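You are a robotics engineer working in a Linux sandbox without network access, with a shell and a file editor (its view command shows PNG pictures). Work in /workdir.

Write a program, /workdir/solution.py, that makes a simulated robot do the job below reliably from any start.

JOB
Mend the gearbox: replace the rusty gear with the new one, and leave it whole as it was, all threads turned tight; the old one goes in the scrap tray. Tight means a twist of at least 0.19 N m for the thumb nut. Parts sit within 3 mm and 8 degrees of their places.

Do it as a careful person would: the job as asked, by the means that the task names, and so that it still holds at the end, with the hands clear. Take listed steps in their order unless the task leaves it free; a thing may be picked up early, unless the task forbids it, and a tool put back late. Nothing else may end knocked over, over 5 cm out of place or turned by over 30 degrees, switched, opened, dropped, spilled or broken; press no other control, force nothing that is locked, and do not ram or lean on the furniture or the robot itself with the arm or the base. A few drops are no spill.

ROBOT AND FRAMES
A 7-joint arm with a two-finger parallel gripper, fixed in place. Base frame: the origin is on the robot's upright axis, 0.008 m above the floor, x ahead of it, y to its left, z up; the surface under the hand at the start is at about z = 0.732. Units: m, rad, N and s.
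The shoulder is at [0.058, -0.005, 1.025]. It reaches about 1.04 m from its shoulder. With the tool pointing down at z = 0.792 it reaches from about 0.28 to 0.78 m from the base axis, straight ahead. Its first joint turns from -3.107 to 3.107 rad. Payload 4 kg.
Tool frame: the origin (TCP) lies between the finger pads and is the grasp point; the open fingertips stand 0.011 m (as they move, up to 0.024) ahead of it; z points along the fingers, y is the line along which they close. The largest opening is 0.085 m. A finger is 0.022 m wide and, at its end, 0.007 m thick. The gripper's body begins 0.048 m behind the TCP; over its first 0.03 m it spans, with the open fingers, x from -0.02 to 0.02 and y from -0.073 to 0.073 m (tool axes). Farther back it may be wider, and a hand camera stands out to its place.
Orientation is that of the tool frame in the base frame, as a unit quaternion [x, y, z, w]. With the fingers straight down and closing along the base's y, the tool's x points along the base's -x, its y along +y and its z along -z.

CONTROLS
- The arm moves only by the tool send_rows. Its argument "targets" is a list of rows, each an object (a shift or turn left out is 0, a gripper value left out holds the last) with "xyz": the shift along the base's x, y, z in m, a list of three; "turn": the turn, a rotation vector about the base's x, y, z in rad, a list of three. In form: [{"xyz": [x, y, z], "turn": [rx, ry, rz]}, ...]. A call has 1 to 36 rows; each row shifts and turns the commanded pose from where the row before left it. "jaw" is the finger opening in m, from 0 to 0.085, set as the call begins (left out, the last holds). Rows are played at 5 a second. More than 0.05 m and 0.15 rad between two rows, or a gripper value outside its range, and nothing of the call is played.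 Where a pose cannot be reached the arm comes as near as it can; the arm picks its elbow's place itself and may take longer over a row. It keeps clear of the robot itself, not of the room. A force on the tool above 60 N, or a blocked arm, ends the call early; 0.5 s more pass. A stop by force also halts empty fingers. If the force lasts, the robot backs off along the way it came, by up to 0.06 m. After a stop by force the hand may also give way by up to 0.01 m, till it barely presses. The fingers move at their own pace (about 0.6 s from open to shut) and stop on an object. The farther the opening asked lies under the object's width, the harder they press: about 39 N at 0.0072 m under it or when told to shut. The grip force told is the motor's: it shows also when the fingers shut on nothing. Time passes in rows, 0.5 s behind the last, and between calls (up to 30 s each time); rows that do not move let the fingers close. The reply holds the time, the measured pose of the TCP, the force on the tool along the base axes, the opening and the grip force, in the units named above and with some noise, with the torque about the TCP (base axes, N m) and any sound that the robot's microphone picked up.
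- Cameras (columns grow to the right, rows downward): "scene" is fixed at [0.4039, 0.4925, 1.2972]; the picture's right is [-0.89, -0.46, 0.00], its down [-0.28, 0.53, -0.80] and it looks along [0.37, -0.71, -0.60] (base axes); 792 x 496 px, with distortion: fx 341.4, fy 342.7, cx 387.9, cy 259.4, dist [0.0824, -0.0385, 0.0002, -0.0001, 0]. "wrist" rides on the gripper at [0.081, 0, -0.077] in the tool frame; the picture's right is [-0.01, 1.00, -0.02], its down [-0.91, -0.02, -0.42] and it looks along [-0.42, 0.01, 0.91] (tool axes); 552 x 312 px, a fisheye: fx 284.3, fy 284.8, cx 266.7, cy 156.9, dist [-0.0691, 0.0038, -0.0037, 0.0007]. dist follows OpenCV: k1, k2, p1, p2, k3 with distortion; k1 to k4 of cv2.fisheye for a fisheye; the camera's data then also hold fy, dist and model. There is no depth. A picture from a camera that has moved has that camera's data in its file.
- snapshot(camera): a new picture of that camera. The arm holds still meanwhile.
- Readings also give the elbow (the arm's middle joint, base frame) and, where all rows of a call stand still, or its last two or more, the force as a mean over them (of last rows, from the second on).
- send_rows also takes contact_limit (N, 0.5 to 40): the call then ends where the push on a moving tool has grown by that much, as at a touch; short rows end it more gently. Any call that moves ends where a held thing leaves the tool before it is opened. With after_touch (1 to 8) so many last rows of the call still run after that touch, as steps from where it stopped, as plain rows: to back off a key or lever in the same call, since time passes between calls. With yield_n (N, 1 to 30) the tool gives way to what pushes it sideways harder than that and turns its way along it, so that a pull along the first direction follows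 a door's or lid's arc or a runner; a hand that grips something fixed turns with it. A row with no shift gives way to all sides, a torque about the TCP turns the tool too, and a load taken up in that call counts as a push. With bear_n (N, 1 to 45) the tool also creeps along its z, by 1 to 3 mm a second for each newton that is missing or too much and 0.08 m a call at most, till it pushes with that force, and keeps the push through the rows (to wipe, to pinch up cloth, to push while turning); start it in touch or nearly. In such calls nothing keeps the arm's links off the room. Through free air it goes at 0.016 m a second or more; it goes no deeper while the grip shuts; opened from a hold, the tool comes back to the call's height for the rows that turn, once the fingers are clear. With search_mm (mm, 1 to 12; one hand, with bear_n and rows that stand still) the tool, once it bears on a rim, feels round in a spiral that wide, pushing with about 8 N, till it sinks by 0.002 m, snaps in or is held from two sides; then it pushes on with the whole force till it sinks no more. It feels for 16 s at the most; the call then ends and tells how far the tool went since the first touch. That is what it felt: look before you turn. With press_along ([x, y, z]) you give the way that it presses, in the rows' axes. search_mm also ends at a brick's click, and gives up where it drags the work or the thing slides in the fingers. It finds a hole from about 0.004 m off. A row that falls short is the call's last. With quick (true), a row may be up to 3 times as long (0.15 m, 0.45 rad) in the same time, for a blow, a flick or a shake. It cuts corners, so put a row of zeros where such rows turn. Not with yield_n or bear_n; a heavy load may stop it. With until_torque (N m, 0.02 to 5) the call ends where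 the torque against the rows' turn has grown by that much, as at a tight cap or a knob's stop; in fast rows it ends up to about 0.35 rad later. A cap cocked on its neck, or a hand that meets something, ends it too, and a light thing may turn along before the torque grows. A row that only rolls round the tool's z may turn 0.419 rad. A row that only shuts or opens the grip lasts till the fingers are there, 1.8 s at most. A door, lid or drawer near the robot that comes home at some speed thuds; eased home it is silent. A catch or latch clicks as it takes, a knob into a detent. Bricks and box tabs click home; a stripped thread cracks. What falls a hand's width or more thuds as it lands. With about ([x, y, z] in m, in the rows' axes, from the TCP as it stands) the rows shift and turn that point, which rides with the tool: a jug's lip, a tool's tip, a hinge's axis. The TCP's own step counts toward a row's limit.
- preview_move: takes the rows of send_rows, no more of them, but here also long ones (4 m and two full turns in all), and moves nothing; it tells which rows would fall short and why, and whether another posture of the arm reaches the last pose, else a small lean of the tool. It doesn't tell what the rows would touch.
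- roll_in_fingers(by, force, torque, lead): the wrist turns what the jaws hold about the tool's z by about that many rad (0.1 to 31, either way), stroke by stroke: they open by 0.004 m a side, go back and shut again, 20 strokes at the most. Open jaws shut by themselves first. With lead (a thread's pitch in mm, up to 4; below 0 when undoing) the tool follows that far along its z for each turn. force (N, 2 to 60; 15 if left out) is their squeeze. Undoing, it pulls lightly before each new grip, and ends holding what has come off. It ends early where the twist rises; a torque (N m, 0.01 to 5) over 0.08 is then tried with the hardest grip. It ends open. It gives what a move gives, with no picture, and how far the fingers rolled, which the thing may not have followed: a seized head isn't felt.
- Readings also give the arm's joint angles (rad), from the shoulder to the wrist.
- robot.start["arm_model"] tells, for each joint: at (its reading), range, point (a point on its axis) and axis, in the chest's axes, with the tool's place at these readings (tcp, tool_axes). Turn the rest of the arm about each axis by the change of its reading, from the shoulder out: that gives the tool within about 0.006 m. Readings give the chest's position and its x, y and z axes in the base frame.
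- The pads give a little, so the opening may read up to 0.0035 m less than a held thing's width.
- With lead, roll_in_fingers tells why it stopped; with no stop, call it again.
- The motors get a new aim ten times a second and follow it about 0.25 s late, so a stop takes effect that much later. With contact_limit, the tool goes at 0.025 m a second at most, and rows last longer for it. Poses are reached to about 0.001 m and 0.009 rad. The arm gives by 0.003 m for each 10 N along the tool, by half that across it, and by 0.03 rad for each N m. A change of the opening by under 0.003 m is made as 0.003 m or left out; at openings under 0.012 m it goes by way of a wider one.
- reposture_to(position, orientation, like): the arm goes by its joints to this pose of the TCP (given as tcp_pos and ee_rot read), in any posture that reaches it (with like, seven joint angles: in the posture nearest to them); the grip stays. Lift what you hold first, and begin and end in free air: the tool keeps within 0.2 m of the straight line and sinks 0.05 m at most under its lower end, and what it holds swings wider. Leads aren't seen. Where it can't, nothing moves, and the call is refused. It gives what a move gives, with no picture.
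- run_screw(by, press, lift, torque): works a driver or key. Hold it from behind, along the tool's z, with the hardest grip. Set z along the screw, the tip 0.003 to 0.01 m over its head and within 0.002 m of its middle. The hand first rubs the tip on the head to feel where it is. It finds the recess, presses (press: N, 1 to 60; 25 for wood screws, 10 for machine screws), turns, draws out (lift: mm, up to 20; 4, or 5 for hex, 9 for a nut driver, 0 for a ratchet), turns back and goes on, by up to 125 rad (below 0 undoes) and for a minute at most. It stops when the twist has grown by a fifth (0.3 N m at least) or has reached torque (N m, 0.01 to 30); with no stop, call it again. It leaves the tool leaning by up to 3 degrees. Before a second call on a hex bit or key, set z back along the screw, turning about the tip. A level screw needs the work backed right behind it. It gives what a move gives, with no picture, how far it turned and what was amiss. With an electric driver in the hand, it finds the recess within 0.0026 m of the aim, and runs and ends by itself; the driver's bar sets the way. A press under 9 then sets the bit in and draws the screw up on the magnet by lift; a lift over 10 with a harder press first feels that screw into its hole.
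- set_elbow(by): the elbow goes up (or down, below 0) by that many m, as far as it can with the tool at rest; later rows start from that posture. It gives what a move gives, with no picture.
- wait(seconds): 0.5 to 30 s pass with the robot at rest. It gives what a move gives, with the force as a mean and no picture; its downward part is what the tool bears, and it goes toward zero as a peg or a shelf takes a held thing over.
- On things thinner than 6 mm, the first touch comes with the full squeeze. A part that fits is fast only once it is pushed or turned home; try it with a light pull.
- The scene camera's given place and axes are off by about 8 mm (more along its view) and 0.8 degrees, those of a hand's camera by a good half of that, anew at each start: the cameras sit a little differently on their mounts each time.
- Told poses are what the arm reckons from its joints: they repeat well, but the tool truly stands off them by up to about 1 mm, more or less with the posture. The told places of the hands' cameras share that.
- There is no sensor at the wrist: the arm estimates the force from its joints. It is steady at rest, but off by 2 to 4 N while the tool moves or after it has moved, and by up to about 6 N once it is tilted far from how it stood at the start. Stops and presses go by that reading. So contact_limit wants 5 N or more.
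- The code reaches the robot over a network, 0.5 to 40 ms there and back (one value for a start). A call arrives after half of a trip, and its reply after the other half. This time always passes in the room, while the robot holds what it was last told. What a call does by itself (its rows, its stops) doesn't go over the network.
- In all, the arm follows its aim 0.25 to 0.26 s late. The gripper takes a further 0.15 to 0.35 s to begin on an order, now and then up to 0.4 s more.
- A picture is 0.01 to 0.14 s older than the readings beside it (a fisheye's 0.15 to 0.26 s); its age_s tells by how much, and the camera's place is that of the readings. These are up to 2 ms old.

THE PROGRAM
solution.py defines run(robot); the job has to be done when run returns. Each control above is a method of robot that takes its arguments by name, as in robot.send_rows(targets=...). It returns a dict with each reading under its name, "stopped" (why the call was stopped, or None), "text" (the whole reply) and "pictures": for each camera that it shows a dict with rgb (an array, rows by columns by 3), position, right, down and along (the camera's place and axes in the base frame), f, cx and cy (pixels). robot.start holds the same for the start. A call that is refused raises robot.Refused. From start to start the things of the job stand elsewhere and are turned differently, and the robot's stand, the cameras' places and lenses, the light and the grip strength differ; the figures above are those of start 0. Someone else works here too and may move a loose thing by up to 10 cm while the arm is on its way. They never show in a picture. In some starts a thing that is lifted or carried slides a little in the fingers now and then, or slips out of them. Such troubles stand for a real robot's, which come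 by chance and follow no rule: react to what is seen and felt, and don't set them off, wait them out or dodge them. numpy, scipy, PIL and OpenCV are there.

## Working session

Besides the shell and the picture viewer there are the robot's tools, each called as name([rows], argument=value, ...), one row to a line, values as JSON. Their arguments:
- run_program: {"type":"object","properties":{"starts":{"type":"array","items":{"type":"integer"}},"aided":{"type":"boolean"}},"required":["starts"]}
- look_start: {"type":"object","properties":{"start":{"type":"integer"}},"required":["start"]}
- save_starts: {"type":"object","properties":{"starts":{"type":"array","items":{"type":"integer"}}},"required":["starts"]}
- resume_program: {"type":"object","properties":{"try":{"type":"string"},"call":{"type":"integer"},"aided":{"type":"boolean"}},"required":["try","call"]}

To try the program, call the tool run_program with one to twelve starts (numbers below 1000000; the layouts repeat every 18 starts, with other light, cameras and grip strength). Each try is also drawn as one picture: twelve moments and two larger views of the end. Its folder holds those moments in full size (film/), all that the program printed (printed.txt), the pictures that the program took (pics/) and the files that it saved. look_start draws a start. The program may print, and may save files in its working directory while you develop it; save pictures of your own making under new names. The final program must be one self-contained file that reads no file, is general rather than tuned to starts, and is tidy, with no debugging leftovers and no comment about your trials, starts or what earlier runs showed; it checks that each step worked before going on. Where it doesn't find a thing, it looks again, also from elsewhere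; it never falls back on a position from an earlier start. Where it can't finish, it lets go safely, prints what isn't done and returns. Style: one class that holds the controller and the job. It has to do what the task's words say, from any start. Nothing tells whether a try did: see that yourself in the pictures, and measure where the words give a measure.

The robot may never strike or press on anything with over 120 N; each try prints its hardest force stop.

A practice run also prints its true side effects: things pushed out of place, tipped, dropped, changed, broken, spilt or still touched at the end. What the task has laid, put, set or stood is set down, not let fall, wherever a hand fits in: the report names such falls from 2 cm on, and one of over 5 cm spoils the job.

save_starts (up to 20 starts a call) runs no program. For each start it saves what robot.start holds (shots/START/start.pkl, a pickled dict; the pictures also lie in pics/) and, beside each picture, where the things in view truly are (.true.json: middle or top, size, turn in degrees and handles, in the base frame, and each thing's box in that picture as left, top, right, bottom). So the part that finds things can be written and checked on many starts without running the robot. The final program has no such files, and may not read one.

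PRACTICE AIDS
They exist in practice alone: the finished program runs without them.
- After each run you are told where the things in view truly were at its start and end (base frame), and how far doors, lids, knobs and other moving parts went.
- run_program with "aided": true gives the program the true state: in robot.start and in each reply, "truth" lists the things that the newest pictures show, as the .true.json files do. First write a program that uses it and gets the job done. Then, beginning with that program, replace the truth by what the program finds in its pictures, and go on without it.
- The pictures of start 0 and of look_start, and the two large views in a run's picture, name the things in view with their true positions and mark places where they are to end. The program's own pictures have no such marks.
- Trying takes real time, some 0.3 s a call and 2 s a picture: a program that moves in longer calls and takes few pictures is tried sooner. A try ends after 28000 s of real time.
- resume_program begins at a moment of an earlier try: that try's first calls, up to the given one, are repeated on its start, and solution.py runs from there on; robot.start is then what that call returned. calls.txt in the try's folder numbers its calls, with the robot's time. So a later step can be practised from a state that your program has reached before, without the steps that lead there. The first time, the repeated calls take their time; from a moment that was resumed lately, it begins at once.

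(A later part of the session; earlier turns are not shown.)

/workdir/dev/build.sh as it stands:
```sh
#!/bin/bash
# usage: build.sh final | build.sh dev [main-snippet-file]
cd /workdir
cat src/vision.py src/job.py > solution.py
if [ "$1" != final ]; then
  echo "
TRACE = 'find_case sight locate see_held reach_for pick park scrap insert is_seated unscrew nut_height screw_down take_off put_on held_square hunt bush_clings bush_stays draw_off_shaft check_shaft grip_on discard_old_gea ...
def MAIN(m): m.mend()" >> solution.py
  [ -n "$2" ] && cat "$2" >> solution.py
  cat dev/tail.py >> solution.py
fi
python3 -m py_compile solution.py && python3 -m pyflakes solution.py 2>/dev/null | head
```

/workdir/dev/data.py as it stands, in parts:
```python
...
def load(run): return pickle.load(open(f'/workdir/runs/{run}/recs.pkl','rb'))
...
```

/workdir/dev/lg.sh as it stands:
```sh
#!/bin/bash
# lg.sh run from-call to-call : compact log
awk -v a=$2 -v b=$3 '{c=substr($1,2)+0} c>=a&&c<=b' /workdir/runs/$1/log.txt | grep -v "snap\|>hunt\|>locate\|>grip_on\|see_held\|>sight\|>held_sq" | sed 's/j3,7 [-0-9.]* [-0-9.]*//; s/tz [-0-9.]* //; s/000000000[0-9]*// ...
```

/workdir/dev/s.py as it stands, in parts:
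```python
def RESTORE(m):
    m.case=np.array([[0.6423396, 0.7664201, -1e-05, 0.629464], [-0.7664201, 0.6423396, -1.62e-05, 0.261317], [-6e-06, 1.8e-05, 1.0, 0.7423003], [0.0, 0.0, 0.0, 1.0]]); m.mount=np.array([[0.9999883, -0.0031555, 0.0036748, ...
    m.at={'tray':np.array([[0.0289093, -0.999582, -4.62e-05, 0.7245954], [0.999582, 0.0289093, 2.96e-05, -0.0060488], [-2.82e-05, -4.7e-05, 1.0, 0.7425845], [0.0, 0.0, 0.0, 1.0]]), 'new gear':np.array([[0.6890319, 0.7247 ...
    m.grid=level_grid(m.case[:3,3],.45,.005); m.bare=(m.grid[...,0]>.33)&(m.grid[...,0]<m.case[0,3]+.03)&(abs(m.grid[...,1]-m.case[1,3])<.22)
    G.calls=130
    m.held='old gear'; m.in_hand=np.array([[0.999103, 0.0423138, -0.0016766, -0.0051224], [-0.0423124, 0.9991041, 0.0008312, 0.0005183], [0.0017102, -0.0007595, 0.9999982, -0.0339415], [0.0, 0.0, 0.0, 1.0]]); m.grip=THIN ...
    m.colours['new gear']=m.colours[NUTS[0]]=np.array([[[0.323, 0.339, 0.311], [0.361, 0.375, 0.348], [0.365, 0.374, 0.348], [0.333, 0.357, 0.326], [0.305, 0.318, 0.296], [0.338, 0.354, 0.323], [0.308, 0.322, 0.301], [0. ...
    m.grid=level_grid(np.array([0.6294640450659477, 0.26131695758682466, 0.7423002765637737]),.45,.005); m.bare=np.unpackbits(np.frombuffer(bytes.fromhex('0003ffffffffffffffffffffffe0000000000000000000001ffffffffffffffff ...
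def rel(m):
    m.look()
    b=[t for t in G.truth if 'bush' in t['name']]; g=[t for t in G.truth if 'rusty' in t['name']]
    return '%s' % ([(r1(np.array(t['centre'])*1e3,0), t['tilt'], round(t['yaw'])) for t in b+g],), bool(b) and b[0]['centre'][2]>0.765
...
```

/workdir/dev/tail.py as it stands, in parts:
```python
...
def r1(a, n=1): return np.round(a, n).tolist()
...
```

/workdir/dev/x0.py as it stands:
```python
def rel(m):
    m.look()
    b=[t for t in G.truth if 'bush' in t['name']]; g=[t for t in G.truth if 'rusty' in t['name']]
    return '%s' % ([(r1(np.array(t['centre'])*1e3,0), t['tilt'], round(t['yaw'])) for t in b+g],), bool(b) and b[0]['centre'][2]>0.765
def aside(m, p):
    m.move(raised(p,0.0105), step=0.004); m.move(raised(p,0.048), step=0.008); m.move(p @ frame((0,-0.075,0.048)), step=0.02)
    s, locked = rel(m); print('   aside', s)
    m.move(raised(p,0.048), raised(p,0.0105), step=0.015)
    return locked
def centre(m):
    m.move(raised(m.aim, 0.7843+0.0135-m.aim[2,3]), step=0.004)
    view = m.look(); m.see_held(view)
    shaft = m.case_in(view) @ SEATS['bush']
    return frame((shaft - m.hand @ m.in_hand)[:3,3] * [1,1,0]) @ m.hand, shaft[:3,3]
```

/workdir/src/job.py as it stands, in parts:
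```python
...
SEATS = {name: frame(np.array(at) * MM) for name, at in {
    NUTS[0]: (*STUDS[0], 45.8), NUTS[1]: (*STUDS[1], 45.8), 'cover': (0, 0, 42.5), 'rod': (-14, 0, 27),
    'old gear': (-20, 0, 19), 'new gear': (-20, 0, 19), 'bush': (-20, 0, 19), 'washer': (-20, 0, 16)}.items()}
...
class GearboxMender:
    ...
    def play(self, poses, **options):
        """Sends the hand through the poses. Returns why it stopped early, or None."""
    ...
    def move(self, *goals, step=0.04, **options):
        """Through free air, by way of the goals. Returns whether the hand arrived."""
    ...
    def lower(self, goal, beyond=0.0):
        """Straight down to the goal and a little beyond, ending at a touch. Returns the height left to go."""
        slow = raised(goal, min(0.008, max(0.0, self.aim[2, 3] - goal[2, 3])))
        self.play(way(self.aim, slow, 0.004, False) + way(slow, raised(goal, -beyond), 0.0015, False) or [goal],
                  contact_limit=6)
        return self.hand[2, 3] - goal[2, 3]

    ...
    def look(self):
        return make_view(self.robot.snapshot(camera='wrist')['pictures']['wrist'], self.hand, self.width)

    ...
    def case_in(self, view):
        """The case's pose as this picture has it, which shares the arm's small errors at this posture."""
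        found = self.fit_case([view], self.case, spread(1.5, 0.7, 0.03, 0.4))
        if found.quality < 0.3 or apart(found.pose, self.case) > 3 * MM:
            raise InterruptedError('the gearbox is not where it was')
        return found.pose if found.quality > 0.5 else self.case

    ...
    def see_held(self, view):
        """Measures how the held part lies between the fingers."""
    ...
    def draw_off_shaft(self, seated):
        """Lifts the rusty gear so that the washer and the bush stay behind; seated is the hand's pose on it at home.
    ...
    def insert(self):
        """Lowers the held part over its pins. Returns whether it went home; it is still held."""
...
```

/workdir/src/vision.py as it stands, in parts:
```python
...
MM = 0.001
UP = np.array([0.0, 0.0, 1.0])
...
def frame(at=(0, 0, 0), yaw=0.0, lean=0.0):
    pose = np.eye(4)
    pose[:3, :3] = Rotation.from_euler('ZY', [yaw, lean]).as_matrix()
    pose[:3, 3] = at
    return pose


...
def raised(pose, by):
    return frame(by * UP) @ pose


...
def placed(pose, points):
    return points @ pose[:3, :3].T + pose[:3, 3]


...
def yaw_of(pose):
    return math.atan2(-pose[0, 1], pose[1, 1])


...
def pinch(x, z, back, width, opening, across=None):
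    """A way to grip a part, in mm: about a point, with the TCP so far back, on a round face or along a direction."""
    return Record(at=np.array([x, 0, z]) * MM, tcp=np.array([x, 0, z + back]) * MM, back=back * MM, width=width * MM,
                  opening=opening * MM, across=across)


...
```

```bash
cd /workdir; cat > dev/tr.py <<'EOF'
import pickle,sys,numpy as np
sys.path.insert(0,'/workdir')
R=pickle.load(open(f'/workdir/runs/{sys.argv[1]}/recs.pkl','rb'))
a,b=int(sys.argv[2]),int(sys.argv[3]); last=None
for i,r in enumerate(R):
    if a<=r['call']<=b:
        s=[(t['name'].split()[-1][:4] if 'rusty' not in t['name'] else 'rust',[round(x*1e3,1) for x in t['centre']],t.get('tilt'),round(t.get('yaw',0))) for t in (r['truth'] or []) if any(k in t['name'] for k in ('bush','washer','rusty')) and 'centre' in t]
        key=[(x[0],round(x[1][2]/3)) for x in s]
        if key!=last or len(sys.argv)>4: print(i,r['call'],r['t'],r['tag'],r['held'],s)
        last=key
EOF
python3 dev/tr.py 071_start167 130 700 | cut -c1-220 | head -70; dev/lg.sh 071_start167 130 700 200 | grep "draw_off\|<bush_stays\|<pick\|<is_seated\|<bush_clings False\|>scrap\|HUNT\|!" | cut -c1-150 | head -70
```

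```text
0 131 381.8  old gear [('wash', [617.0, 276.0, 759.0], 0, -47), ('bush', [617.0, 276.0, 771.0], 0, -50), ('rust', [617.0, 276.0, 781.0], 0, -50)]
1 134 385.5  old gear [('wash', [617.0, 276.0, 759.0], 0, -47), ('rust', [616.0, 276.0, 794.0], 0, -50)]
2 138 389.8  old gear [('wash', [617.0, 276.0, 759.0], 0, -47), ('bush', [616.0, 276.0, 781.0], 0, -50), ('rust', [616.0, 275.0, 793.0], 0, -50)]
3 141 393.2 bush_clings old gear [('wash', [617.0, 276.0, 759.0], 0, -47), ('bush', [616.0, 276.0, 771.0], 0, -50), ('rust', [615.0, 276.0, 784.0], 0, -50)]
4 150 413.4  None [('wash', [617.0, 276.0, 759.0], 0, -47), ('bush', [616.0, 276.0, 771.0], 0, -50), ('rust', [616.0, 276.0, 770.0], 0, -50)]
6 157 424.4 bush_clings old gear [('wash', [617.0, 276.0, 770.0], 0, -48), ('bush', [616.0, 276.0, 782.0], 0, -50), ('rust', [616.0, 276.0, 781.0], 0, -50)]
7 159 430.1 bush_clings old gear [('wash', [616.0, 275.0, 759.0], 0, -49), ('bush', [616.0, 276.0, 782.0], 0, -50), ('rust', [616.0, 275.0, 781.0], 0, -50)]
8 161 435.7 bush_clings old gear [('wash', [616.0, 275.0, 759.0], 0, -49), ('bush', [616.0, 276.0, 781.0], 0, -50), ('rust', [616.0, 275.0, 780.0], 0, -50)]
10 165 446.9 bush_clings old gear [('wash', [616.0, 275.0, 759.0], 0, -49), ('bush', [617.0, 276.0, 782.0], 0, -50), ('rust', [617.0, 276.0, 781.0], 0, -50)]
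23 191 520.1 bush_clings old gear [('wash', [616.0, 275.0, 759.0], 0, -49), ('bush', [617.0, 276.0, 781.0], 0, -50), ('rust', [617.0, 276.0, 780.0], 1, -50)]
24 193 525.7 bush_clings old gear [('wash', [616.0, 275.0, 759.0], 0, -49), ('bush', [616.0, 276.0, 782.0], 0, -49), ('rust', [617.0, 276.0, 780.0], 1, -50)]
28 201 548.2 bush_clings old gear [('wash', [616.0, 275.0, 759.0], 0, -49), ('bush', [617.0, 276.0, 781.0], 1, -50), ('rust', [617.0, 276.0, 780.0], 1, -50)]
29 203 553.9 bush_clings old gear [('wash', [616.0, 275.0, 759.0], 0, -49), ('bush', [616.0, 276.0, 782.0], 1, -50), ('rust', [617.0, 276.0, 780.0], 1, -50)]
30 211 573.0 follow_case None [('wash', [616.0, 275.0, 759.0], 0, -49), ('bush', [617.0, 276.0, 772.0], 0, -50), ('rust', [617.0, 276.0, 770.0], 0, -50)]
33 220 589.4 bush_clings old gear [('wash', [616.0, 276.0, 759.0], 0, -49), ('bush', [617.0, 276.0, 782.0], 0, -49), ('rust', [617.0, 276.0, 781.0], 0, -49)]
57 274 737.8 follow_case None [('wash', [616.0, 276.0, 759.0], 0, -49), ('bush', [617.0, 276.0, 772.0], 0, -49), ('rust', [617.0, 276.0, 770.0], 0, -49)]
60 283 754.1 bush_clings old gear [('wash', [616.0, 276.0, 759.0], 0, -49), ('bush', [617.0, 276.0, 782.0], 0, -49), ('rust', [618.0, 276.0, 780.0], 0, -49)]
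84 337 903.2 follow_case None [('wash', [617.0, 276.0, 759.0], 0, -49), ('bush', [617.0, 276.0, 772.0], 0, -49), ('rust', [618.0, 276.0, 770.0], 0, -49)]
87 346 919.2 bush_clings old gear [('wash', [617.0, 276.0, 759.0], 0, -49), ('bush', [616.0, 276.0, 783.0], 0, -49), ('rust', [617.0, 276.0, 781.0], 0, -49)]
111 400 1067.6 follow_case None [('wash', [617.0, 276.0, 759.0], 0, -49), ('bush', [617.0, 276.0, 772.0], 0, -49), ('rust', [618.0, 276.0, 770.0], 0, -49)]
114 409 1084.0 bush_clings old gear [('wash', [617.0, 276.0, 770.0], 0, -49), ('bush', [616.0, 276.0, 783.0], 0, -50), ('rust', [617.0, 276.0, 780.0], 0, -50)]
115 411 1089.7 bush_clings old gear [('wash', [617.0, 276.0, 759.0], 0, -49), ('bush', [616.0, 276.0, 783.0], 0, -50), ('rust', [617.0, 276.0, 780.0], 0, -50)]
138 463 1233.3 follow_case None [('wash', [617.0, 276.0, 759.0], 0, -49), ('bush', [617.0, 276.0, 773.0], 0, -49), ('rust', [618.0, 276.0, 770.0], 0, -50)]
141 472 1249.4 bush_clings old gear [('wash', [617.0, 276.0, 759.0], 0, -49), ('bush', [617.0, 276.0, 782.0], 0, -47), ('rust', [618.0, 276.0, 779.0], 0, -47)]
165 526 1397.6 follow_case None [('wash', [617.0, 276.0, 759.0], 0, -49), ('bush', [617.0, 276.0, 773.0], 0, -47), ('rust', [618.0, 276.0, 770.0], 0, -47)]
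168 535 1413.6 bush_clings old gear [('wash', [617.0, 276.0, 759.0], 0, -49), ('bush', [617.0, 276.0, 782.0], 0, -48), ('rust', [617.0, 276.0, 779.0], 0, -48)]
188 575 1525.9 bush_clings old gear [('wash', [617.0, 276.0, 759.0], 0, -49), ('bush', [617.0, 276.0, 782.0], 0, -49), ('rust', [618.0, 277.0, 778.0], 0, -48)]
189 577 1531.5 bush_clings old gear [('wash', [617.0, 276.0, 759.0], 0, -49), ('bush', [617.0, 276.0, 783.0], 0, -47), ('rust', [618.0, 276.0, 779.0], 0, -48)]
192 589 1562.0 follow_case None [('wash', [617.0, 276.0, 759.0], 0, -49), ('bush', [617.0, 276.0, 773.0], 0, -48), ('rust', [618.0, 276.0, 770.0], 0, -48)]
195 598 1578.2 bush_clings old gear [('wash', [617.0, 276.0, 759.0], 0, -49), ('bush', [618.0, 276.0, 785.0], 0, -48), ('rust', [618.0, 276.0, 781.0], 0, -48)]
196 600 1583.9 bush_clings old gear [('wash', [617.0, 276.0, 759.0], 0, -49), ('bush', [617.0, 276.0, 784.0], 0, -48), ('rust', [618.0, 276.0, 781.0], 0, -48)]
215 642 1702.8 bush_stays old gear [('wash', [617.0, 276.0, 759.0], 0, -49), ('bush', [560.0, 228.0, 836.0], 1, -48), ('rust', [560.0, 229.0, 832.0], 1, -48)]
216 644 1706.8 scrap old gear [('wash', [617.0, 276.0, 759.0], 0, -49), ('bush', [722.0, -6.0, 816.0], 1, -72), ('rust', [723.0, -6.0, 812.0], 0, -72)]
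217 650 1720.4 locate None [('wash', [617.0, 276.0, 759.0], 0, -49), ('bush', [723.0, -6.0, 758.0], 0, -72), ('rust', [723.0, -6.0, 755.0], 0, -72)]
218 652 1726.7 check_shaft None [('wash', [617.0, 276.0, 759.0], 0, -49), ('rust', [723.0, -6.0, 755.0], 0, -72)]
220 656 1739.4 check_shaft None [('wash', [617.0, 276.0, 759.0], 0, -49), ('bush', [723.0, -6.0, 758.0], 0, -72), ('rust', [723.0, -6.0, 755.0], 0, -72)]
139 >draw_off_shaft [] old gear
141 <bush_clings False
145 <bush_stays False
155 >draw_off_shaft [] old gear
208 <pick False
218 >draw_off_shaft [] old gear
271 <pick False
281 >draw_off_shaft [] old gear
334 <pick False
344 >draw_off_shaft [] old gear
397 <pick False
407 >draw_off_shaft [] old gear
460 <pick False
470 >draw_off_shaft [] old gear
523 <pick False
533 >draw_off_shaft [] old gear
586 <pick False
596 >draw_off_shaft [] old gear
636 <bush_clings False
642 <is_seated False
642 <bush_stays True
642 <pick True
642 >scrap [] old gear
652 <is_seated True
652 <is_seated False
654 <is_seated False
656 <is_seated False
```

```bash
cd /workdir; sed -n 1,300p src/vision.py
```

```text
"""Mends the gearbox: nuts, cover and rod off, rusty gear to the scrap tray, new gear in, all back on.

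Everything is found with the wrist camera, by fitting outline models of the parts to edges in its pictures.
Poses are 4 x 4 matrices. A part's frame has z up and its origin at the part's foot. The hand's frame lies at
the TCP, with z pointing back along the fingers and the camera on its -x side.
"""
import itertools
import math
import re
from types import SimpleNamespace as Record

import cv2
import numpy as np
from scipy.spatial.transform import Rotation

MM = 0.001
UP = np.array([0.0, 0.0, 1.0])


# ---------------------------------------------------------------------------------------------------- poses

def frame(at=(0, 0, 0), yaw=0.0, lean=0.0):
    pose = np.eye(4)
    pose[:3, :3] = Rotation.from_euler('ZY', [yaw, lean]).as_matrix()
    pose[:3, 3] = at
    return pose


def nudge(step):
    """The pose for a shift and a rotation vector, given as six numbers."""
    pose = frame(step[:3])
    pose[:3, :3] = Rotation.from_rotvec(step[3:]).as_matrix()
    return pose


def offset(start, end):
    """The six numbers that nudge one pose into another."""
    pose = np.linalg.inv(start) @ end
    return np.r_[pose[:3, 3], Rotation.from_matrix(pose[:3, :3]).as_rotvec()]


def raised(pose, by):
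    return frame(by * UP) @ pose


def turned(pose, pivot, turn):
    """A pose turned about a point by a rotation vector."""
    return nudge(np.r_[pivot, turn]) @ frame(-pivot) @ pose


def placed(pose, points):
    return points @ pose[:3, :3].T + pose[:3, 3]


def placed_each(poses, points):
    return points @ poses[:, :3, :3].transpose(0, 2, 1) + poses[:, None, :3, 3]


def in_batches(function, poses):
    return np.concatenate([function(poses[first:first + 2000]) for first in range(0, len(poses), 2000)])


def yaw_of(pose):
    return math.atan2(-pose[0, 1], pose[1, 1])


def tilt_of(pose):
    return math.acos(np.clip(pose[2, 2], -1, 1))


def wrap(angle):
    return (angle + math.pi) % (2 * math.pi) - math.pi


def apart(a, b):
    """The horizontal distance between two poses."""
    return math.hypot(*(a[:2, 3] - b[:2, 3]))


# ---------------------------------------------------------------------------------------------------- models

def arc(x, radii, height, middle, half):
    """Level points at the radii from (x, 0), up to an angle to either side of a middle one."""
    return [(x + radius * math.cos(angle), radius * math.sin(angle), height)
            for radius in radii for angle in middle + np.linspace(-half, half, 5)]


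def disc(x, y, radius, low, high, edges='t', hole=False):
    """An upright cylinder, in mm. Its edges: top (t), top with dark beyond (d), the same but chamfered (c), top from
    afar (f), bottom (b), bottom from underneath only (u) and bottom except from underneath (s)."""
    angles = np.linspace(0, 2 * math.pi, max(16, round(3.5 * radius)), endpoint=False)
    out = np.c_[np.cos(angles), np.sin(angles)]
    return Record(rim=([x, y] + radius * out) * MM, out=out, low=low * MM, high=high * MM, edges=edges, hole=hole,
                  covers=lambda p: np.hypot(p[..., 0] - x * MM, p[..., 1] - y * MM) < radius * MM)


def box(x0, x1, y0, y1, low, high, edges='t', hole=False):
    """An upright box, in mm."""
    corners = np.array([[x0, y0], [x1, y0], [x1, y1], [x0, y1]], float)
    rim, out = [], []
    for a, b in zip(corners, np.roll(corners, -1, axis=0)):
        length = np.linalg.norm(b - a)
        along, margin = (b - a) / length, min(4, length / 4)
        for s in np.linspace(margin, length - margin, max(2, round(length / 3.5))):
            rim.append(a + s * along)
            out.append([along[1], -along[0]])
    middle, half = corners.mean(axis=0) * MM, np.ptp(corners, axis=0) / 2 * MM
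    return Record(rim=np.array(rim) * MM, out=np.array(out), low=low * MM, high=high * MM, edges=edges, hole=hole,
                  covers=lambda p: (abs(p[..., 0] - middle[0]) < half[0]) & (abs(p[..., 1] - middle[1]) < half[1]))


def teeth(count, radius, high):
    """A gear's teeth, in mm, which show as dark radial lines (l)."""
    angles = (np.arange(count) + 0.5) * 2 * math.pi / count
    radial = np.c_[np.cos(angles), np.sin(angles)]
    return Record(rim=radius * radial * MM, out=radial[:, ::-1] * [-1, 1], low=high * MM, high=high * MM, edges='l',
                  hole=False, covers=lambda p: False)


def model(solids, base=None, lift=0.0, **facts):
    """A part made of solids (a hole cuts those listed before it), maybe standing at lift on a base part."""
    def fills(points):
        local = points - lift * UP
        filled = np.zeros(points.shape[:-1], bool)
        for s in solids:
            here = s.covers(local) & (local[..., 2] > s.low) & (local[..., 2] <= s.high)
            filled = filled & ~here if s.hole else filled | here
        return filled | base.fills(points) if base else filled

    def summit(points):
        height = np.full(points.shape[:-1], -1.0)
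        for s in solids:
            height = np.where(s.covers(points), s.low if s.hole else np.maximum(height, s.high), height)
        return height

    rows = [base.outline] if base else []
    for s in solids:
        for edge in s.edges:
            each = np.ones(len(s.rim))
            rows.append(np.c_[s.rim, each * (lift + (s.low if edge in 'bus' else s.high)), -s.out if s.hole else s.out,
                              0 * each, each * ord(edge), each * (s.high - s.low)])
    outline = np.vstack(rows)
    points, out, facing = outline[:, :3], outline[:, 3:6], np.where(np.isin(outline[:, 6:7], list(b'bus')), -UP, UP)
    bare = (fills(points - 0.2 * MM * (out + facing)) & ~fills(points + 0.6 * MM * out - 0.2 * MM * facing)
            & ~fills(points + 0.4 * MM * (facing - out))) | (outline[:, 6] == ord('l'))
    outline, points, out, facing, kind = outline[bare], points[bare], out[bare], facing[bare], outline[bare, 6]
    hull = np.array([(*point, height) for s in solids if not s.hole for point in s.rim for height in (s.low, s.high)])
    return Record(fills=fills, summit=summit, hull=hull, outline=outline, points=points, out=out, facing=facing,
                  along=np.cross(facing, out), core=points - 1.4 * MM * (out + facing), wall=outline[:, 7],
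                  top=facing[:, 2] > 0, line=kind == ord('l'), rough=kind == ord('f'), chamfer=kind == ord('c'),
                  dark=np.isin(kind, list(b'dc')), under=kind == ord('u'), side=kind == ord('s'),
                  **{'tint': None, 'turns': [0.0], 'lean': 1.05, 'vivid': 0.65, **facts})


def pinch(x, z, back, width, opening, across=None):
    """A way to grip a part, in mm: about a point, with the TCP so far back, on a round face or along a direction."""
    return Record(at=np.array([x, 0, z]) * MM, tcp=np.array([x, 0, z + back]) * MM, back=back * MM, width=width * MM,
                  opening=opening * MM, across=across)


def purple(lab):
    return np.clip((np.minimum(lab[..., 1], lab[..., 1] - 1.5 * lab[..., 2] - 6) - 4) / 10, 0, 1)


def red(lab):
    return np.clip((lab[..., 1] - 0.35 * abs(lab[..., 2] - 15) - 0.2 * lab[..., 0] - 8) / 10, 0, 1)


def grey(lab):
    return np.clip(1.5 - np.hypot(lab[..., 1], lab[..., 2]) / 12, 0, 1) * np.clip((60 - lab[..., 0]) / 30, 0, 1)


TOOTH = math.radians(12)
STUDS = ((-40, -50), (40, 50))
COVER_SOLIDS = [box(-79, 69, -40, 40, 0, 3.2, 'tb'), disc(5, 0, 16.8, 3, 16), disc(5, 0, 4.6, 16, 19),
                disc(-57, 0, 12, 3, 8.3, ''), disc(-57, 0, 7.2, -1, 8.3, hole=True),
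                *[disc(x, y, 11, 0, 3.2, 'tb') for x, y in STUDS],
                *[disc(x, y, 3.5, -1, 3.2, hole=True) for x, y in STUDS]]

# tint: the colour of the face at that height; turns: the yaws to try in a search; room: the free radius that the
# part needs on the table; lean: how far the hand can lean back, camera up, as it sets the part down; vivid: how well
# its hue stands out, from 0 to 1; pinches: the first is for fitting the part, the others for when it has fallen.
OPEN_CASE = model([box(-100, 100, -65, 65, 0, 8, 'tb'), box(-79, 69, -39.7, 39.7, 8, 42.5),
                   box(-75.2, 65.2, -36.3, 36.3, 10, 42.5, hole=True), disc(-57, 0, 5.9, 10, 58.6),
                   disc(-57, 0, 12, 10, 27, ''), disc(-20, 0, 4, 10, 39, ''), box(22, 108, -8, 8, 16, 27, ''),
                   *[disc(x, y, 10.5, 8, 42.3) for x, y in STUDS], *[disc(x, y, 2.5, 42, 60.7) for x, y in STUDS]])
SHUT_CASE = model(COVER_SOLIDS, OPEN_CASE, 42.5 * MM, tint=purple, face=45.7 * MM, turns=np.radians(range(0, 360, 4)))
COVER = model(COVER_SOLIDS, tint=purple, face=3.2 * MM, turns=np.radians(range(0, 360, 3)), room=0.1,
              pinches=[pinch(5, 11, 19.5, 33.2, 48)])
NUT = model([disc(0, 0, 7, 0, 6, 's'), disc(0, 0, 13, 6, 15, 'tb'), disc(0, 0, 3.2, 0, 15, 'db', hole=True)],
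            room=0.055, pinches=[pinch(0, 10.5, 16.5, 25.4, 36)])
ROD = model([disc(0, 0, 20, 0, 8, 'tb'), box(15, 42, -4.5, 4.5, 0, 8), disc(46, 0, 8.6, 0, 8, 'tb'),
             disc(0, 0, 16, -1, 8, hole=True), disc(46, 0, 4.7, -1, 8, hole=True)],
            turns=np.radians(range(0, 360, 4)), room=0.075,
            pinches=[pinch(0, 4, 21, 39.6, 44), pinch(0, 4, 21, 39.6, 52), pinch(46, 4, 22, 17, 27),
                     pinch(0, 4, 24, 8, 26, UP), pinch(17.3, 4, 13, 74.5, 84, np.array([1.0, 0, 0]))])
GEAR = model([disc(0, 0, 25.5, 0, 7, 'f'), disc(0, 0, 24, 0, 8, ''), disc(0, 0, 24, -0.5, 0, 'u'), teeth(30, 26.7, 4.5),
              disc(6, 0, 14.7, 8, 16.9, 'c'), disc(6, 0, 13.7, 8, 17.9, ''),
              disc(0, 0, 6.7, -0.5, 17.9, 'du', hole=True)],
             tint=grey, face=7 * MM, turns=np.radians(range(0, 360, 15)), room=0.06, lean=1.25, vivid=0.4,
             pinches=[pinch(6, 13.5, 20, 30.1, 38), pinch(0, 4, 18, 53, 66)])
RUSTY_GEAR = model([disc(0, 0, 25.5, 0, 7, 'f'), disc(0, 0, 24, 0, 8), disc(0, 0, 24, -0.5, 0, 'u'),
                    disc(6, 0, 15, 8, 17.9), disc(0, 0, 6.45, -0.5, 17.9, 'tu', hole=True)],
                   turns=GEAR.turns, room=GEAR.room, vivid=0.5, pinches=GEAR.pinches)
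WASHER = model([disc(0, 0, 15, 0, 3, 'tb'), disc(0, 0, 4.4, 0, 3, hole=True)], room=0.055,
               pinches=[pinch(0, 2, 22, 29.8, 38)])
BUSH = model([disc(0, 0, 6.4, 0, 20, 'tb'), disc(0, 0, 4.4, 0, 20, 'tb', hole=True)], room=0.05,
             pinches=[pinch(0, 10, 20, 12.4, 24)])
TRAY = model([box(-54.8, 54.8, -54.8, 54.8, 0, 25, 'tb'), box(-52, 52, -52, 52, 3, 25, '', hole=True)], tint=red,
             face=3 * MM, turns=np.radians(range(0, 90, 4)))


def fingertip(opening):
    """How far the fingertips stand ahead of the TCP."""
    return np.interp(opening / MM, [8, 26, 36, 56, 70, 85], [25, 24.4, 23.6, 20.5, 17, 11.5]) * MM


# ---------------------------------------------------------------------------------------------------- pictures

def make_view(picture, hand, opening):
    """A wrist picture with the told poses of the camera and the hand."""
    eye = frame(picture['position'])
    eye[:3, :3] = Rotation.from_matrix(np.array([picture[k] for k in ('right', 'down', 'along')]).T).as_matrix()
    rgb = np.asarray(picture['rgb'], np.float32) / 255
    lab = cv2.cvtColor(rgb, cv2.COLOR_RGB2Lab)
    return Record(rgb=rgb, lab=lab, eye=eye, hand=hand, opening=opening, dist=np.array(picture['dist']),
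                  focal=np.array([picture['f'], picture['fy']]), centre=np.array([picture['cx'], picture['cy']]))


def project(view, mount, points):
    """Fisheye pixels of points. The mount takes the camera's told pose to its true one."""
    eye = view.eye @ mount
    local = (points - eye[:3, 3]) @ eye[:3, :3]
    radial = np.maximum(np.hypot(local[..., 0], local[..., 1]), 1e-9)
    angle = np.arctan2(radial, local[..., 2])
    bent = np.where(angle < 1.3, angle * np.polyval([*view.dist[::-1], 1], angle ** 2), 10)
    return view.centre + view.focal * (bent / radial)[..., None] * local[..., :2]


def sample(image, pixels, how=cv2.INTER_LINEAR):
    pixels = pixels.astype(np.float32)
    return cv2.remap(image, pixels[..., 0], pixels[..., 1], how)


def clear_pixels(view, mount):
    """1 where the picture shows the room, 0 at its rim and on the fingers."""
    mask = np.zeros(view.lab.shape[:2], np.float32)
    cv2.circle(mask, tuple(view.centre.round().astype(int).tolist()), 275, 1, -1)
    mask[:3] = mask[-3:] = mask[:, :3] = mask[:, -3:] = 0
    half, tip = view.opening / 2 / MM, -fingertip(view.opening) / MM
    for side in (-1, 1):
        for depth, inner, outer, low, high in ((12, -0.5, 9, -1, 38), (12, 6, 16, 12, 45), (19, 8, 55, 40, 60)):
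            corners = itertools.product((-depth, depth), (side * (half + inner), side * (half + outer)),
                                        (tip + low, tip + high))
            pixels = project(view, mount, placed(view.hand, np.array(list(corners)) * MM))
            cv2.fillConvexPoly(mask, cv2.convexHull(pixels.round().astype(np.int32)), 0)
    return mask


def grain(lab, blur):
    """Edge direction at each pixel, as a vector of twice its angle that is shorter for faint edges."""
    lab = lab * np.float32([1, 1.5, 1.5])
    gx, gy = cv2.Sobel(lab, -1, 1, 0, scale=1 / 8), cv2.Sobel(lab, -1, 0, 1, scale=1 / 8)
    xx, yy, xy = (gx * gx).sum(-1), (gy * gy).sum(-1), (gx * gy).sum(-1)
    return cv2.GaussianBlur(np.dstack([xx - yy, 2 * xy]) / (xx + yy + 6)[..., None], (0, 0), blur)


def curved(lab):
    """0 where the pixels lie on long straight edges, else 1."""
    field, pixels = grain(lab, 2.0), np.dstack(np.meshgrid(*map(np.arange, lab.shape[1::-1])))
    angle, strength = np.arctan2(field[..., 1], field[..., 0]) / 2, (field ** 2).sum(-1) + 1e-4
    along = np.dstack([-np.sin(angle), np.cos(angle)])
    runs_on = [np.min([(sample(field, pixels + sign * far * along) * field).sum(-1) for far in (12, 24, 36)], axis=0)
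               for sign in (-1, 1)]
    return np.clip(1.5 - 2.5 * np.max(runs_on, axis=0) / strength, 0, 1)


def likeness(view, colours):
    """From 0 to 1, how much commoner each pixel's hue is among the colours than in the picture."""
    def hues(rgb):
        log = np.log(rgb + 0.03)
        return ((log[..., ::2] - log[..., 1:2]) * 25 + 50).clip(0, 99).astype(int) @ [100, 1]

    def shares(bins, blur):
        return cv2.GaussianBlur(np.bincount(bins.ravel(), minlength=10000).reshape(100, 100) / bins.size, (0, 0), blur)

    pixels = hues(cv2.GaussianBlur(view.rgb, (0, 0), 0.8))
    own, common = shares(hues(colours), 2.5).ravel()[pixels], shares(pixels, 0.8).ravel()[pixels]
    return (own / (own + common)).astype(np.float32)


def brassy(view, mount, pose, points, plain):
    """The share of some points that look like brass, dull or glaring, beside plain ones; all in mm from the pose."""
    colours, reference = (sample(view.lab, project(view, mount, placed(pose, np.array(p) * MM))[None])[0]
                          for p in (points, plain))
    lighter, _, yellower = (colours - np.median(reference, axis=0)).T
    return ((lighter > 15) | (yellower > np.where(lighter > -8, 6, 12))).mean()


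def doubled(direction):
```

```bash
cd /workdir; for n in 048 049 050 053; do for d in runs/${n}_*; do echo -n "$(grep -c '>bush_clings' $d/log.txt) "; done; echo; done; grep -h "sim " runs/050_*/printed.txt | head -12
```

```text
1 2 2 4 5 3 2 5 5 5 3 1 
2 3 7 1 2 1 5 6 5 3 1 1 
3 1 7 3 3 7 6 1 3 3 4 1 
5 5 1 1 3 1 3 4 5 1 2 4 
sim 873.3 real 2032 calls 310
sim 945.9 real 2168 calls 327
sim 932.9 real 2134 calls 313
sim 843.5 real 1816 calls 314
sim 967.5 real 2328 calls 347
sim 930.6 real 2279 calls 314
sim 1080.9 real 2285 calls 379
sim 985.1 real 1996 calls 351
sim 894.8 real 2067 calls 321
sim 949.8 real 2071 calls 340
sim 956.5 real 2119 calls 340
sim 945.4 real 2083 calls 328
```

```bash
cd /workdir; cat > dev/x4.py <<'EOF'
def W(m):
    m.look()
    return [(t['name'].split()[-1][:4], r1(np.array(t['centre'])*1e3,0), t['tilt'], round(t['yaw'])) for t in G.truth if any(k in t['name'] for k in ('bush','washer','rusty'))]
def JAM(m):
    RESTORE(m)
    view = m.look(); m.see_held(view)
    z = [t['centre'][2] for t in G.truth if 'bush' in t['name']][0]
    off = (m.case_in(view) @ SEATS['bush'] - m.hand @ m.in_hand)[:3,3]
    seated = frame(off) @ m.hand
    mid = frame(off * [1,1,0] + 2*MM*UP) @ m.hand
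    for k in range(12):
        m.move(mid, step=0.004)
        m.move(raised(mid,0.0105), raised(mid,0.0105), step=0.004)
        s = rel(m)[0]; up = [t['centre'][2] > z+0.004 for t in G.truth if 'bush' in t['name']]
        gap = m.lower(mid); print('%.1f'%(gap*1e3), s)
        if any(up): break
    m.draw_off_shaft(seated)
    print('put backs', m.put_backs, m.held, rel(m))
    return seated
EOF
cat > dev/x5.py <<'EOF'
def MAIN(m):
    seated = JAM(m)
    if m.held: return
    m.grip = pinch(0, 19, 24, 12.4, 20)
    seat = m.case_in(m.look()) @ SEATS['bush']
    hand = frame(placed(seat, m.grip.tcp), yaw_of(seated))
    m.move(raised(hand, 0.012), jaw=0.02)
    print('gap', m.lower(hand, 0.005), m.reading['contact_force'])
    m.play([m.aim], jaw=0.0); print('w', m.width, m.reading['contact_force'], W(m))
    base = m.aim
    for k in range(6):
        m.play([raised(base, (k + i/12)*0.004) @ frame(yaw=0.25*math.sin(i*math.pi/6)) for i in range(1,13)])
        print(k, m.width, m.reading['contact_force'], W(m))
EOF
cat dev/r167.py dev/c167.py dev/x0.py dev/x4.py dev/x5.py > dev/s.py; dev/build.sh dev dev/s.py
```

```text
(no output)
```

resume_program(try="053_start167", call=130, aided=true)

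```text
start 167: the program ran to its end; ended at 437 s after 37 calls; force stops 0; side effects: none; picture: runs/072_start167/film.png
truly, at the start (base frame, m): gear case middle [0.629, 0.26, 0.772], turned -50.0 degrees; gear middle [0.685, 0.55, 0.76], turned -46.0 degrees; drive pinion middle [0.593, 0.304, 0.781], turned -50.0 degrees; drive slider middle [0.671, 0.211, 0.769], turned -50.0 degrees; gear case cover middle [0.626, 0.264, 0.793], turned -50.0 degrees; thumb nut middle [0.565, 0.259, 0.795], turned -50.0 degrees; thumb nut middle [0.693, 0.262, 0.795], turned -50.0 degrees; scrap tray top [0.724, -0.007, 0.746], turned -91.0 degrees; scrap tray middle [0.724, -0.007, 0.754], turned -91.0 degrees
truly, at the end (base frame, m): gear case middle [0.629, 0.261, 0.772], turned -50.0 degrees; gear bush middle [0.616, 0.276, 0.771], turned -50.0 degrees; gear middle [0.685, 0.55, 0.76], turned -46.0 degrees; drive pinion middle [0.593, 0.304, 0.781], turned -50.0 degrees; drive slider middle [0.671, 0.211, 0.769], turned -50.0 degrees; connecting rod middle [0.59, 0.075, 0.746], turned -67.0 degrees; slider wiper middle [0.672, 0.209, 0.776], turned -50.0 degrees; gear case cover middle [0.49, 0.428, 0.751], turned -29.0 degrees; thumb nut middle [0.54, 0.171, 0.749], turned 152.0 degrees; thumb nut middle [0.494, 0.227, 0.749], turned 169.0 degrees; rusty gear middle [0.616, 0.275, 0.77], turned -50.0 degrees; gear board middle [0.672, 0.541, 0.75], turned -75.0 degrees; scrap tray middle [0.724, -0.007, 0.754], turned -91.0 degrees; gearbox leaflet middle [0.944, 0.332, 0.875], turned -91.0 degrees
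0.6 [([615.0, 275.0, 793.0], 0, -50)]
0.3 [([617.0, 276.0, 781.0], 0, -50), ([616.0, 276.0, 794.0], 0, -50)]
put backs 1 None ('[([616.0, 276.0, 771.0], 0, -50), ([616.0, 276.0, 770.0], 0, -50)]', True)
gap -0.0003678035657018741 [0.1, -0.4, 1.0]
w 0.0 [-0.3, -1.9, 5.6] [('wash', [617.0, 276.0, 759.0], 0, -46), ('gear', [616.0, 275.0, 770.0], 0, -50)]
0 0.0 [1.4, -2.1, 1.2] [('wash', [617.0, 276.0, 759.0], 0, -46), ('bush', [616.0, 276.0, 771.0], 0, -50), ('gear', [616.0, 275.0, 770.0], 0, -50)]
1 0.0 [0.4, -1.1, -0.5] [('wash', [617.0, 276.0, 759.0], 0, -46), ('bush', [616.0, 276.0, 771.0], 0, -50), ('gear', [616.0, 275.0, 770.0], 0, -50)]
2 0.0 [0.5, -1.2, -0.1] [('wash', [617.0, 276.0, 759.0], 0, -46), ('bush', [616.0, 276.0, 771.0], 0, -50), ('gear', [616.0, 275.0, 770.0], 0, -50)]
3 0.0 [0.6, -1.3, 0.0] [('wash', [617.0, 276.0, 759.0], 0, -46), ('bush', [616.0, 276.0, 771.0], 0, -50), ('gear', [616.0, 275.0, 770.0], 0, -50)]
4 0.0 [1.4, -0.8, -0.5] [('wash', [617.0, 276.0, 759.0], 0, -46), ('bush', [616.0, 276.0, 771.0], 0, -50), ('gear', [616.0, 275.0, 770.0], 0, -50)]
5 0.0 [1.6, -0.2, 1.3] [('wash', [617.0, 276.0, 759.0], 0, -46), ('bush', [616.0, 276.0, 771.0], 0, -50), ('gear', [616.0, 275.0, 770.0], 0, -50)]
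sim 436.8 real 120 calls 167
```

```bash
cd /workdir; dev/lg.sh 072_start167 149 158 260; cat dev/k.py; python3 - <<'EOF'
import pickle
R=pickle.load(open('/workdir/runs/072_start167/recs.pkl','rb'))
print([(i,r['call']) for i,r in enumerate(R)])
for t in R[5]['truth']:
    if any(k in t['name'] for k in ('bush','rusty','washer')): print(t)
print(R[5]['case'][:3,3])
EOF
```

```text
149 send 6 p [619.2,272.1,826.2] e [-0.4,-0.4,0.5] f [1.0,-0.6,0.5] w 0.0384 
151 fit OPEN 1 q 0.89 d [0.2,-0.2,-0.0,-0.0,-0.0,-0.1] at [629.5,261.1,742.3]
152 send 5 {'jaw': 0.02} p [616.5,276.3,816.5] e [-0.1,-0.1,0.2] f [0.8,-1.0,-0.3] w 0.0203 
153 send 11 {'cl': 6} p [616.5,276.3,803.9] e [-0.1,-0.1,4.6] f [0.1,-0.4,1.0] w 0.0203 stopped in row 11: TOUCH
154 send 1 {'jaw': 0.0} p [617.4,276.5,807.3] e [0.8,0.1,3.4] f [-0.3,-1.9,5.6] w 0.0 
156 send 12 p [616.9,276.1,807.1] e [0.3,-0.3,-0.8] f [1.4,-2.1,1.2] w 0.0 
158 send 12 p [616.6,276.6,810.8] e [-0.0,0.2,-1.1] f [0.4,-1.1,-0.5] w 0.0 
from vt import *
ims=[]
for a in sys.argv[1:]:
    run,*idx=a.split(':'); R=load(run)
    for i in idx: ims.append(np.asarray(R[int(i)]['pic']['rgb']).astype(np.uint8))
sheet(ims,3)
[(0, 131), (1, 134), (2, 138), (3, 141), (4, 150), (5, 151), (6, 155), (7, 157), (8, 159), (9, 161), (10, 163), (11, 165), (12, 167)]
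{'name': 'thrust washer', 'centre': [0.617, 0.276, 0.759], 'size': [0.03, 0.03, 0.003], 'yaw': -47.0, 'tilt': 0, 'foot_top_z': [0.758, 0.761]}
{'name': 'gear bush', 'centre': [0.616, 0.276, 0.771], 'size': [0.013, 0.013, 0.02], 'yaw': -50.0, 'tilt': 0, 'foot_top_z': [0.761, 0.781]}
{'name': 'rusty gear', 'centre': [0.616, 0.276, 0.77], 'size': [0.055, 0.055, 0.018], 'yaw': -50.0, 'tilt': 0, 'foot_top_z': [0.761, 0.779]}
[0.629464  0.261317  0.7423003]
```

```bash
cd /workdir; cat > dev/x5.py <<'EOF'
def MAIN(m):
    seated = JAM(m)
    if m.held: return
    m.grip = pinch(0, 19, 24, 12.4, 20)
    seat = m.case_in(m.look()) @ SEATS['bush']
    hand = frame(placed(seat, m.grip.tcp), yaw_of(seated))
    for jaw, push in ((0.012,0.002),(0.011,0.004),(0.012,0.006)):
        m.move(raised(hand, 0.012), jaw=0.018)
        print('gap', m.lower(hand, 0.005), m.reading['contact_force'])
        m.play([raised(m.aim, -push)]*2)
        m.play([m.aim]*3, jaw=jaw); print('w', m.width, m.reading['grasp_force'], m.reading['contact_force'], m.hand[2,3]-hand[2,3])
        base = m.aim
        for k in range(4):
            m.play([raised(base, (k + i/12)*0.005) @ frame(yaw=0.25*math.sin(i*math.pi/6)) for i in range(1,13)])
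            w = W(m); print(k, m.width, m.reading['grasp_force'], m.reading['contact_force'], w)
            if k==1 and not any(x[0]=='bush' and x[1][2]>772 for x in w): break
        else: return
EOF
cat dev/r167.py dev/c167.py dev/x0.py dev/x4.py dev/x5.py > dev/s.py; dev/build.sh dev dev/s.py
```

```text
(no output)
```

resume_program(try="053_start167", call=130, aided=true)

```text
start 167: the program ran to its end; ended at 449 s after 45 calls; force stops 0; side effects: none; picture: runs/073_start167/film.png
truly, at the start (base frame, m): gear case middle [0.629, 0.26, 0.772], turned -50.0 degrees; gear middle [0.685, 0.55, 0.76], turned -46.0 degrees; drive pinion middle [0.593, 0.304, 0.781], turned -50.0 degrees; drive slider middle [0.671, 0.211, 0.769], turned -50.0 degrees; gear case cover middle [0.626, 0.264, 0.793], turned -50.0 degrees; thumb nut middle [0.565, 0.259, 0.795], turned -50.0 degrees; thumb nut middle [0.693, 0.262, 0.795], turned -50.0 degrees; scrap tray top [0.724, -0.007, 0.746], turned -91.0 degrees; scrap tray middle [0.724, -0.007, 0.754], turned -91.0 degrees
truly, at the end (base frame, m): gear case middle [0.629, 0.261, 0.772], turned -50.0 degrees; gear bush middle [0.617, 0.276, 0.771], turned -50.0 degrees; gear middle [0.685, 0.55, 0.76], turned -46.0 degrees; drive pinion middle [0.593, 0.304, 0.781], turned -49.0 degrees; drive slider middle [0.671, 0.211, 0.769], turned -50.0 degrees; connecting rod middle [0.59, 0.075, 0.746], turned -67.0 degrees; slider wiper middle [0.672, 0.209, 0.776], turned -50.0 degrees; gear case cover middle [0.49, 0.428, 0.751], turned -29.0 degrees; thumb nut middle [0.54, 0.171, 0.749], turned 152.0 degrees; thumb nut middle [0.494, 0.227, 0.749], turned 169.0 degrees; rusty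 gear middle [0.617, 0.276, 0.77], turned -50.0 degrees; scrap tray top [0.724, -0.007, 0.746], turned -91.0 degrees; gear board middle [0.672, 0.541, 0.75], turned -75.0 degrees; scrap tray middle [0.724, -0.007, 0.754], turned -91.0 degrees; gearbox leaflet middle [0.944, 0.332, 0.875], turned -91.0 degrees
0.6 [([616.0, 276.0, 794.0], 0, -50)]
0.5 [([616.0, 276.0, 781.0], 0, -50), ([616.0, 275.0, 793.0], 0, -50)]
put backs 1 None ('[([616.0, 276.0, 771.0], 0, -50), ([617.0, 276.0, 781.0], 8, -50)]', True)
gap 0.007965064799964505 [1.2, -0.2, -0.2]
w 0.0123 0.0 [0.1, 1.5, -0.4] 0.0058650647999645145
0 0.0123 0.1 [-0.2, -2.0, -0.3] [('wash', [617.0, 276.0, 759.0], 0, -47), ('bush', [616.0, 276.0, 771.0], 0, -50), ('gear', [616.0, 276.0, 771.0], 4, -50)]
1 0.0123 0.0 [1.4, 0.0, -0.5] [('wash', [617.0, 276.0, 759.0], 0, -47), ('bush', [616.0, 276.0, 771.0], 0, -50), ('gear', [616.0, 276.0, 771.0], 4, -50)]
gap -0.00043493520003556885 [0.6, -0.8, 1.0]
w 0.0108 1.5 [-2.2, -0.4, 8.6] 0.001165064799964477
0 0.0104 0.2 [-0.3, 1.0, 2.3] [('wash', [617.0, 276.0, 759.0], 0, -47), ('bush', [617.0, 276.0, 771.0], 0, -50), ('gear', [617.0, 276.0, 770.0], 0, -50)]
1 0.0104 0.0 [0.3, -0.3, -0.8] [('wash', [617.0, 276.0, 759.0], 0, -47), ('bush', [617.0, 276.0, 771.0], 0, -50), ('gear', [617.0, 276.0, 770.0], 0, -50)]
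gap -0.0005349352000355578 [0.2, -0.8, 0.5]
w 0.0123 2.0 [-3.3, -2.7, 8.6] -0.00013493520003549087
0 0.012 0.3 [-0.4, -2.7, 5.2] [('wash', [617.0, 276.0, 759.0], 0, -47), ('bush', [617.0, 276.0, 771.0], 0, -50), ('gear', [617.0, 276.0, 770.0], 0, -50)]
1 0.012 0.0 [0.4, -0.1, 0.3] [('wash', [617.0, 276.0, 759.0], 0, -47), ('bush', [617.0, 276.0, 771.0], 0, -50), ('gear', [617.0, 276.0, 770.0], 0, -50)]
sim 448.8 real 204 calls 175
```

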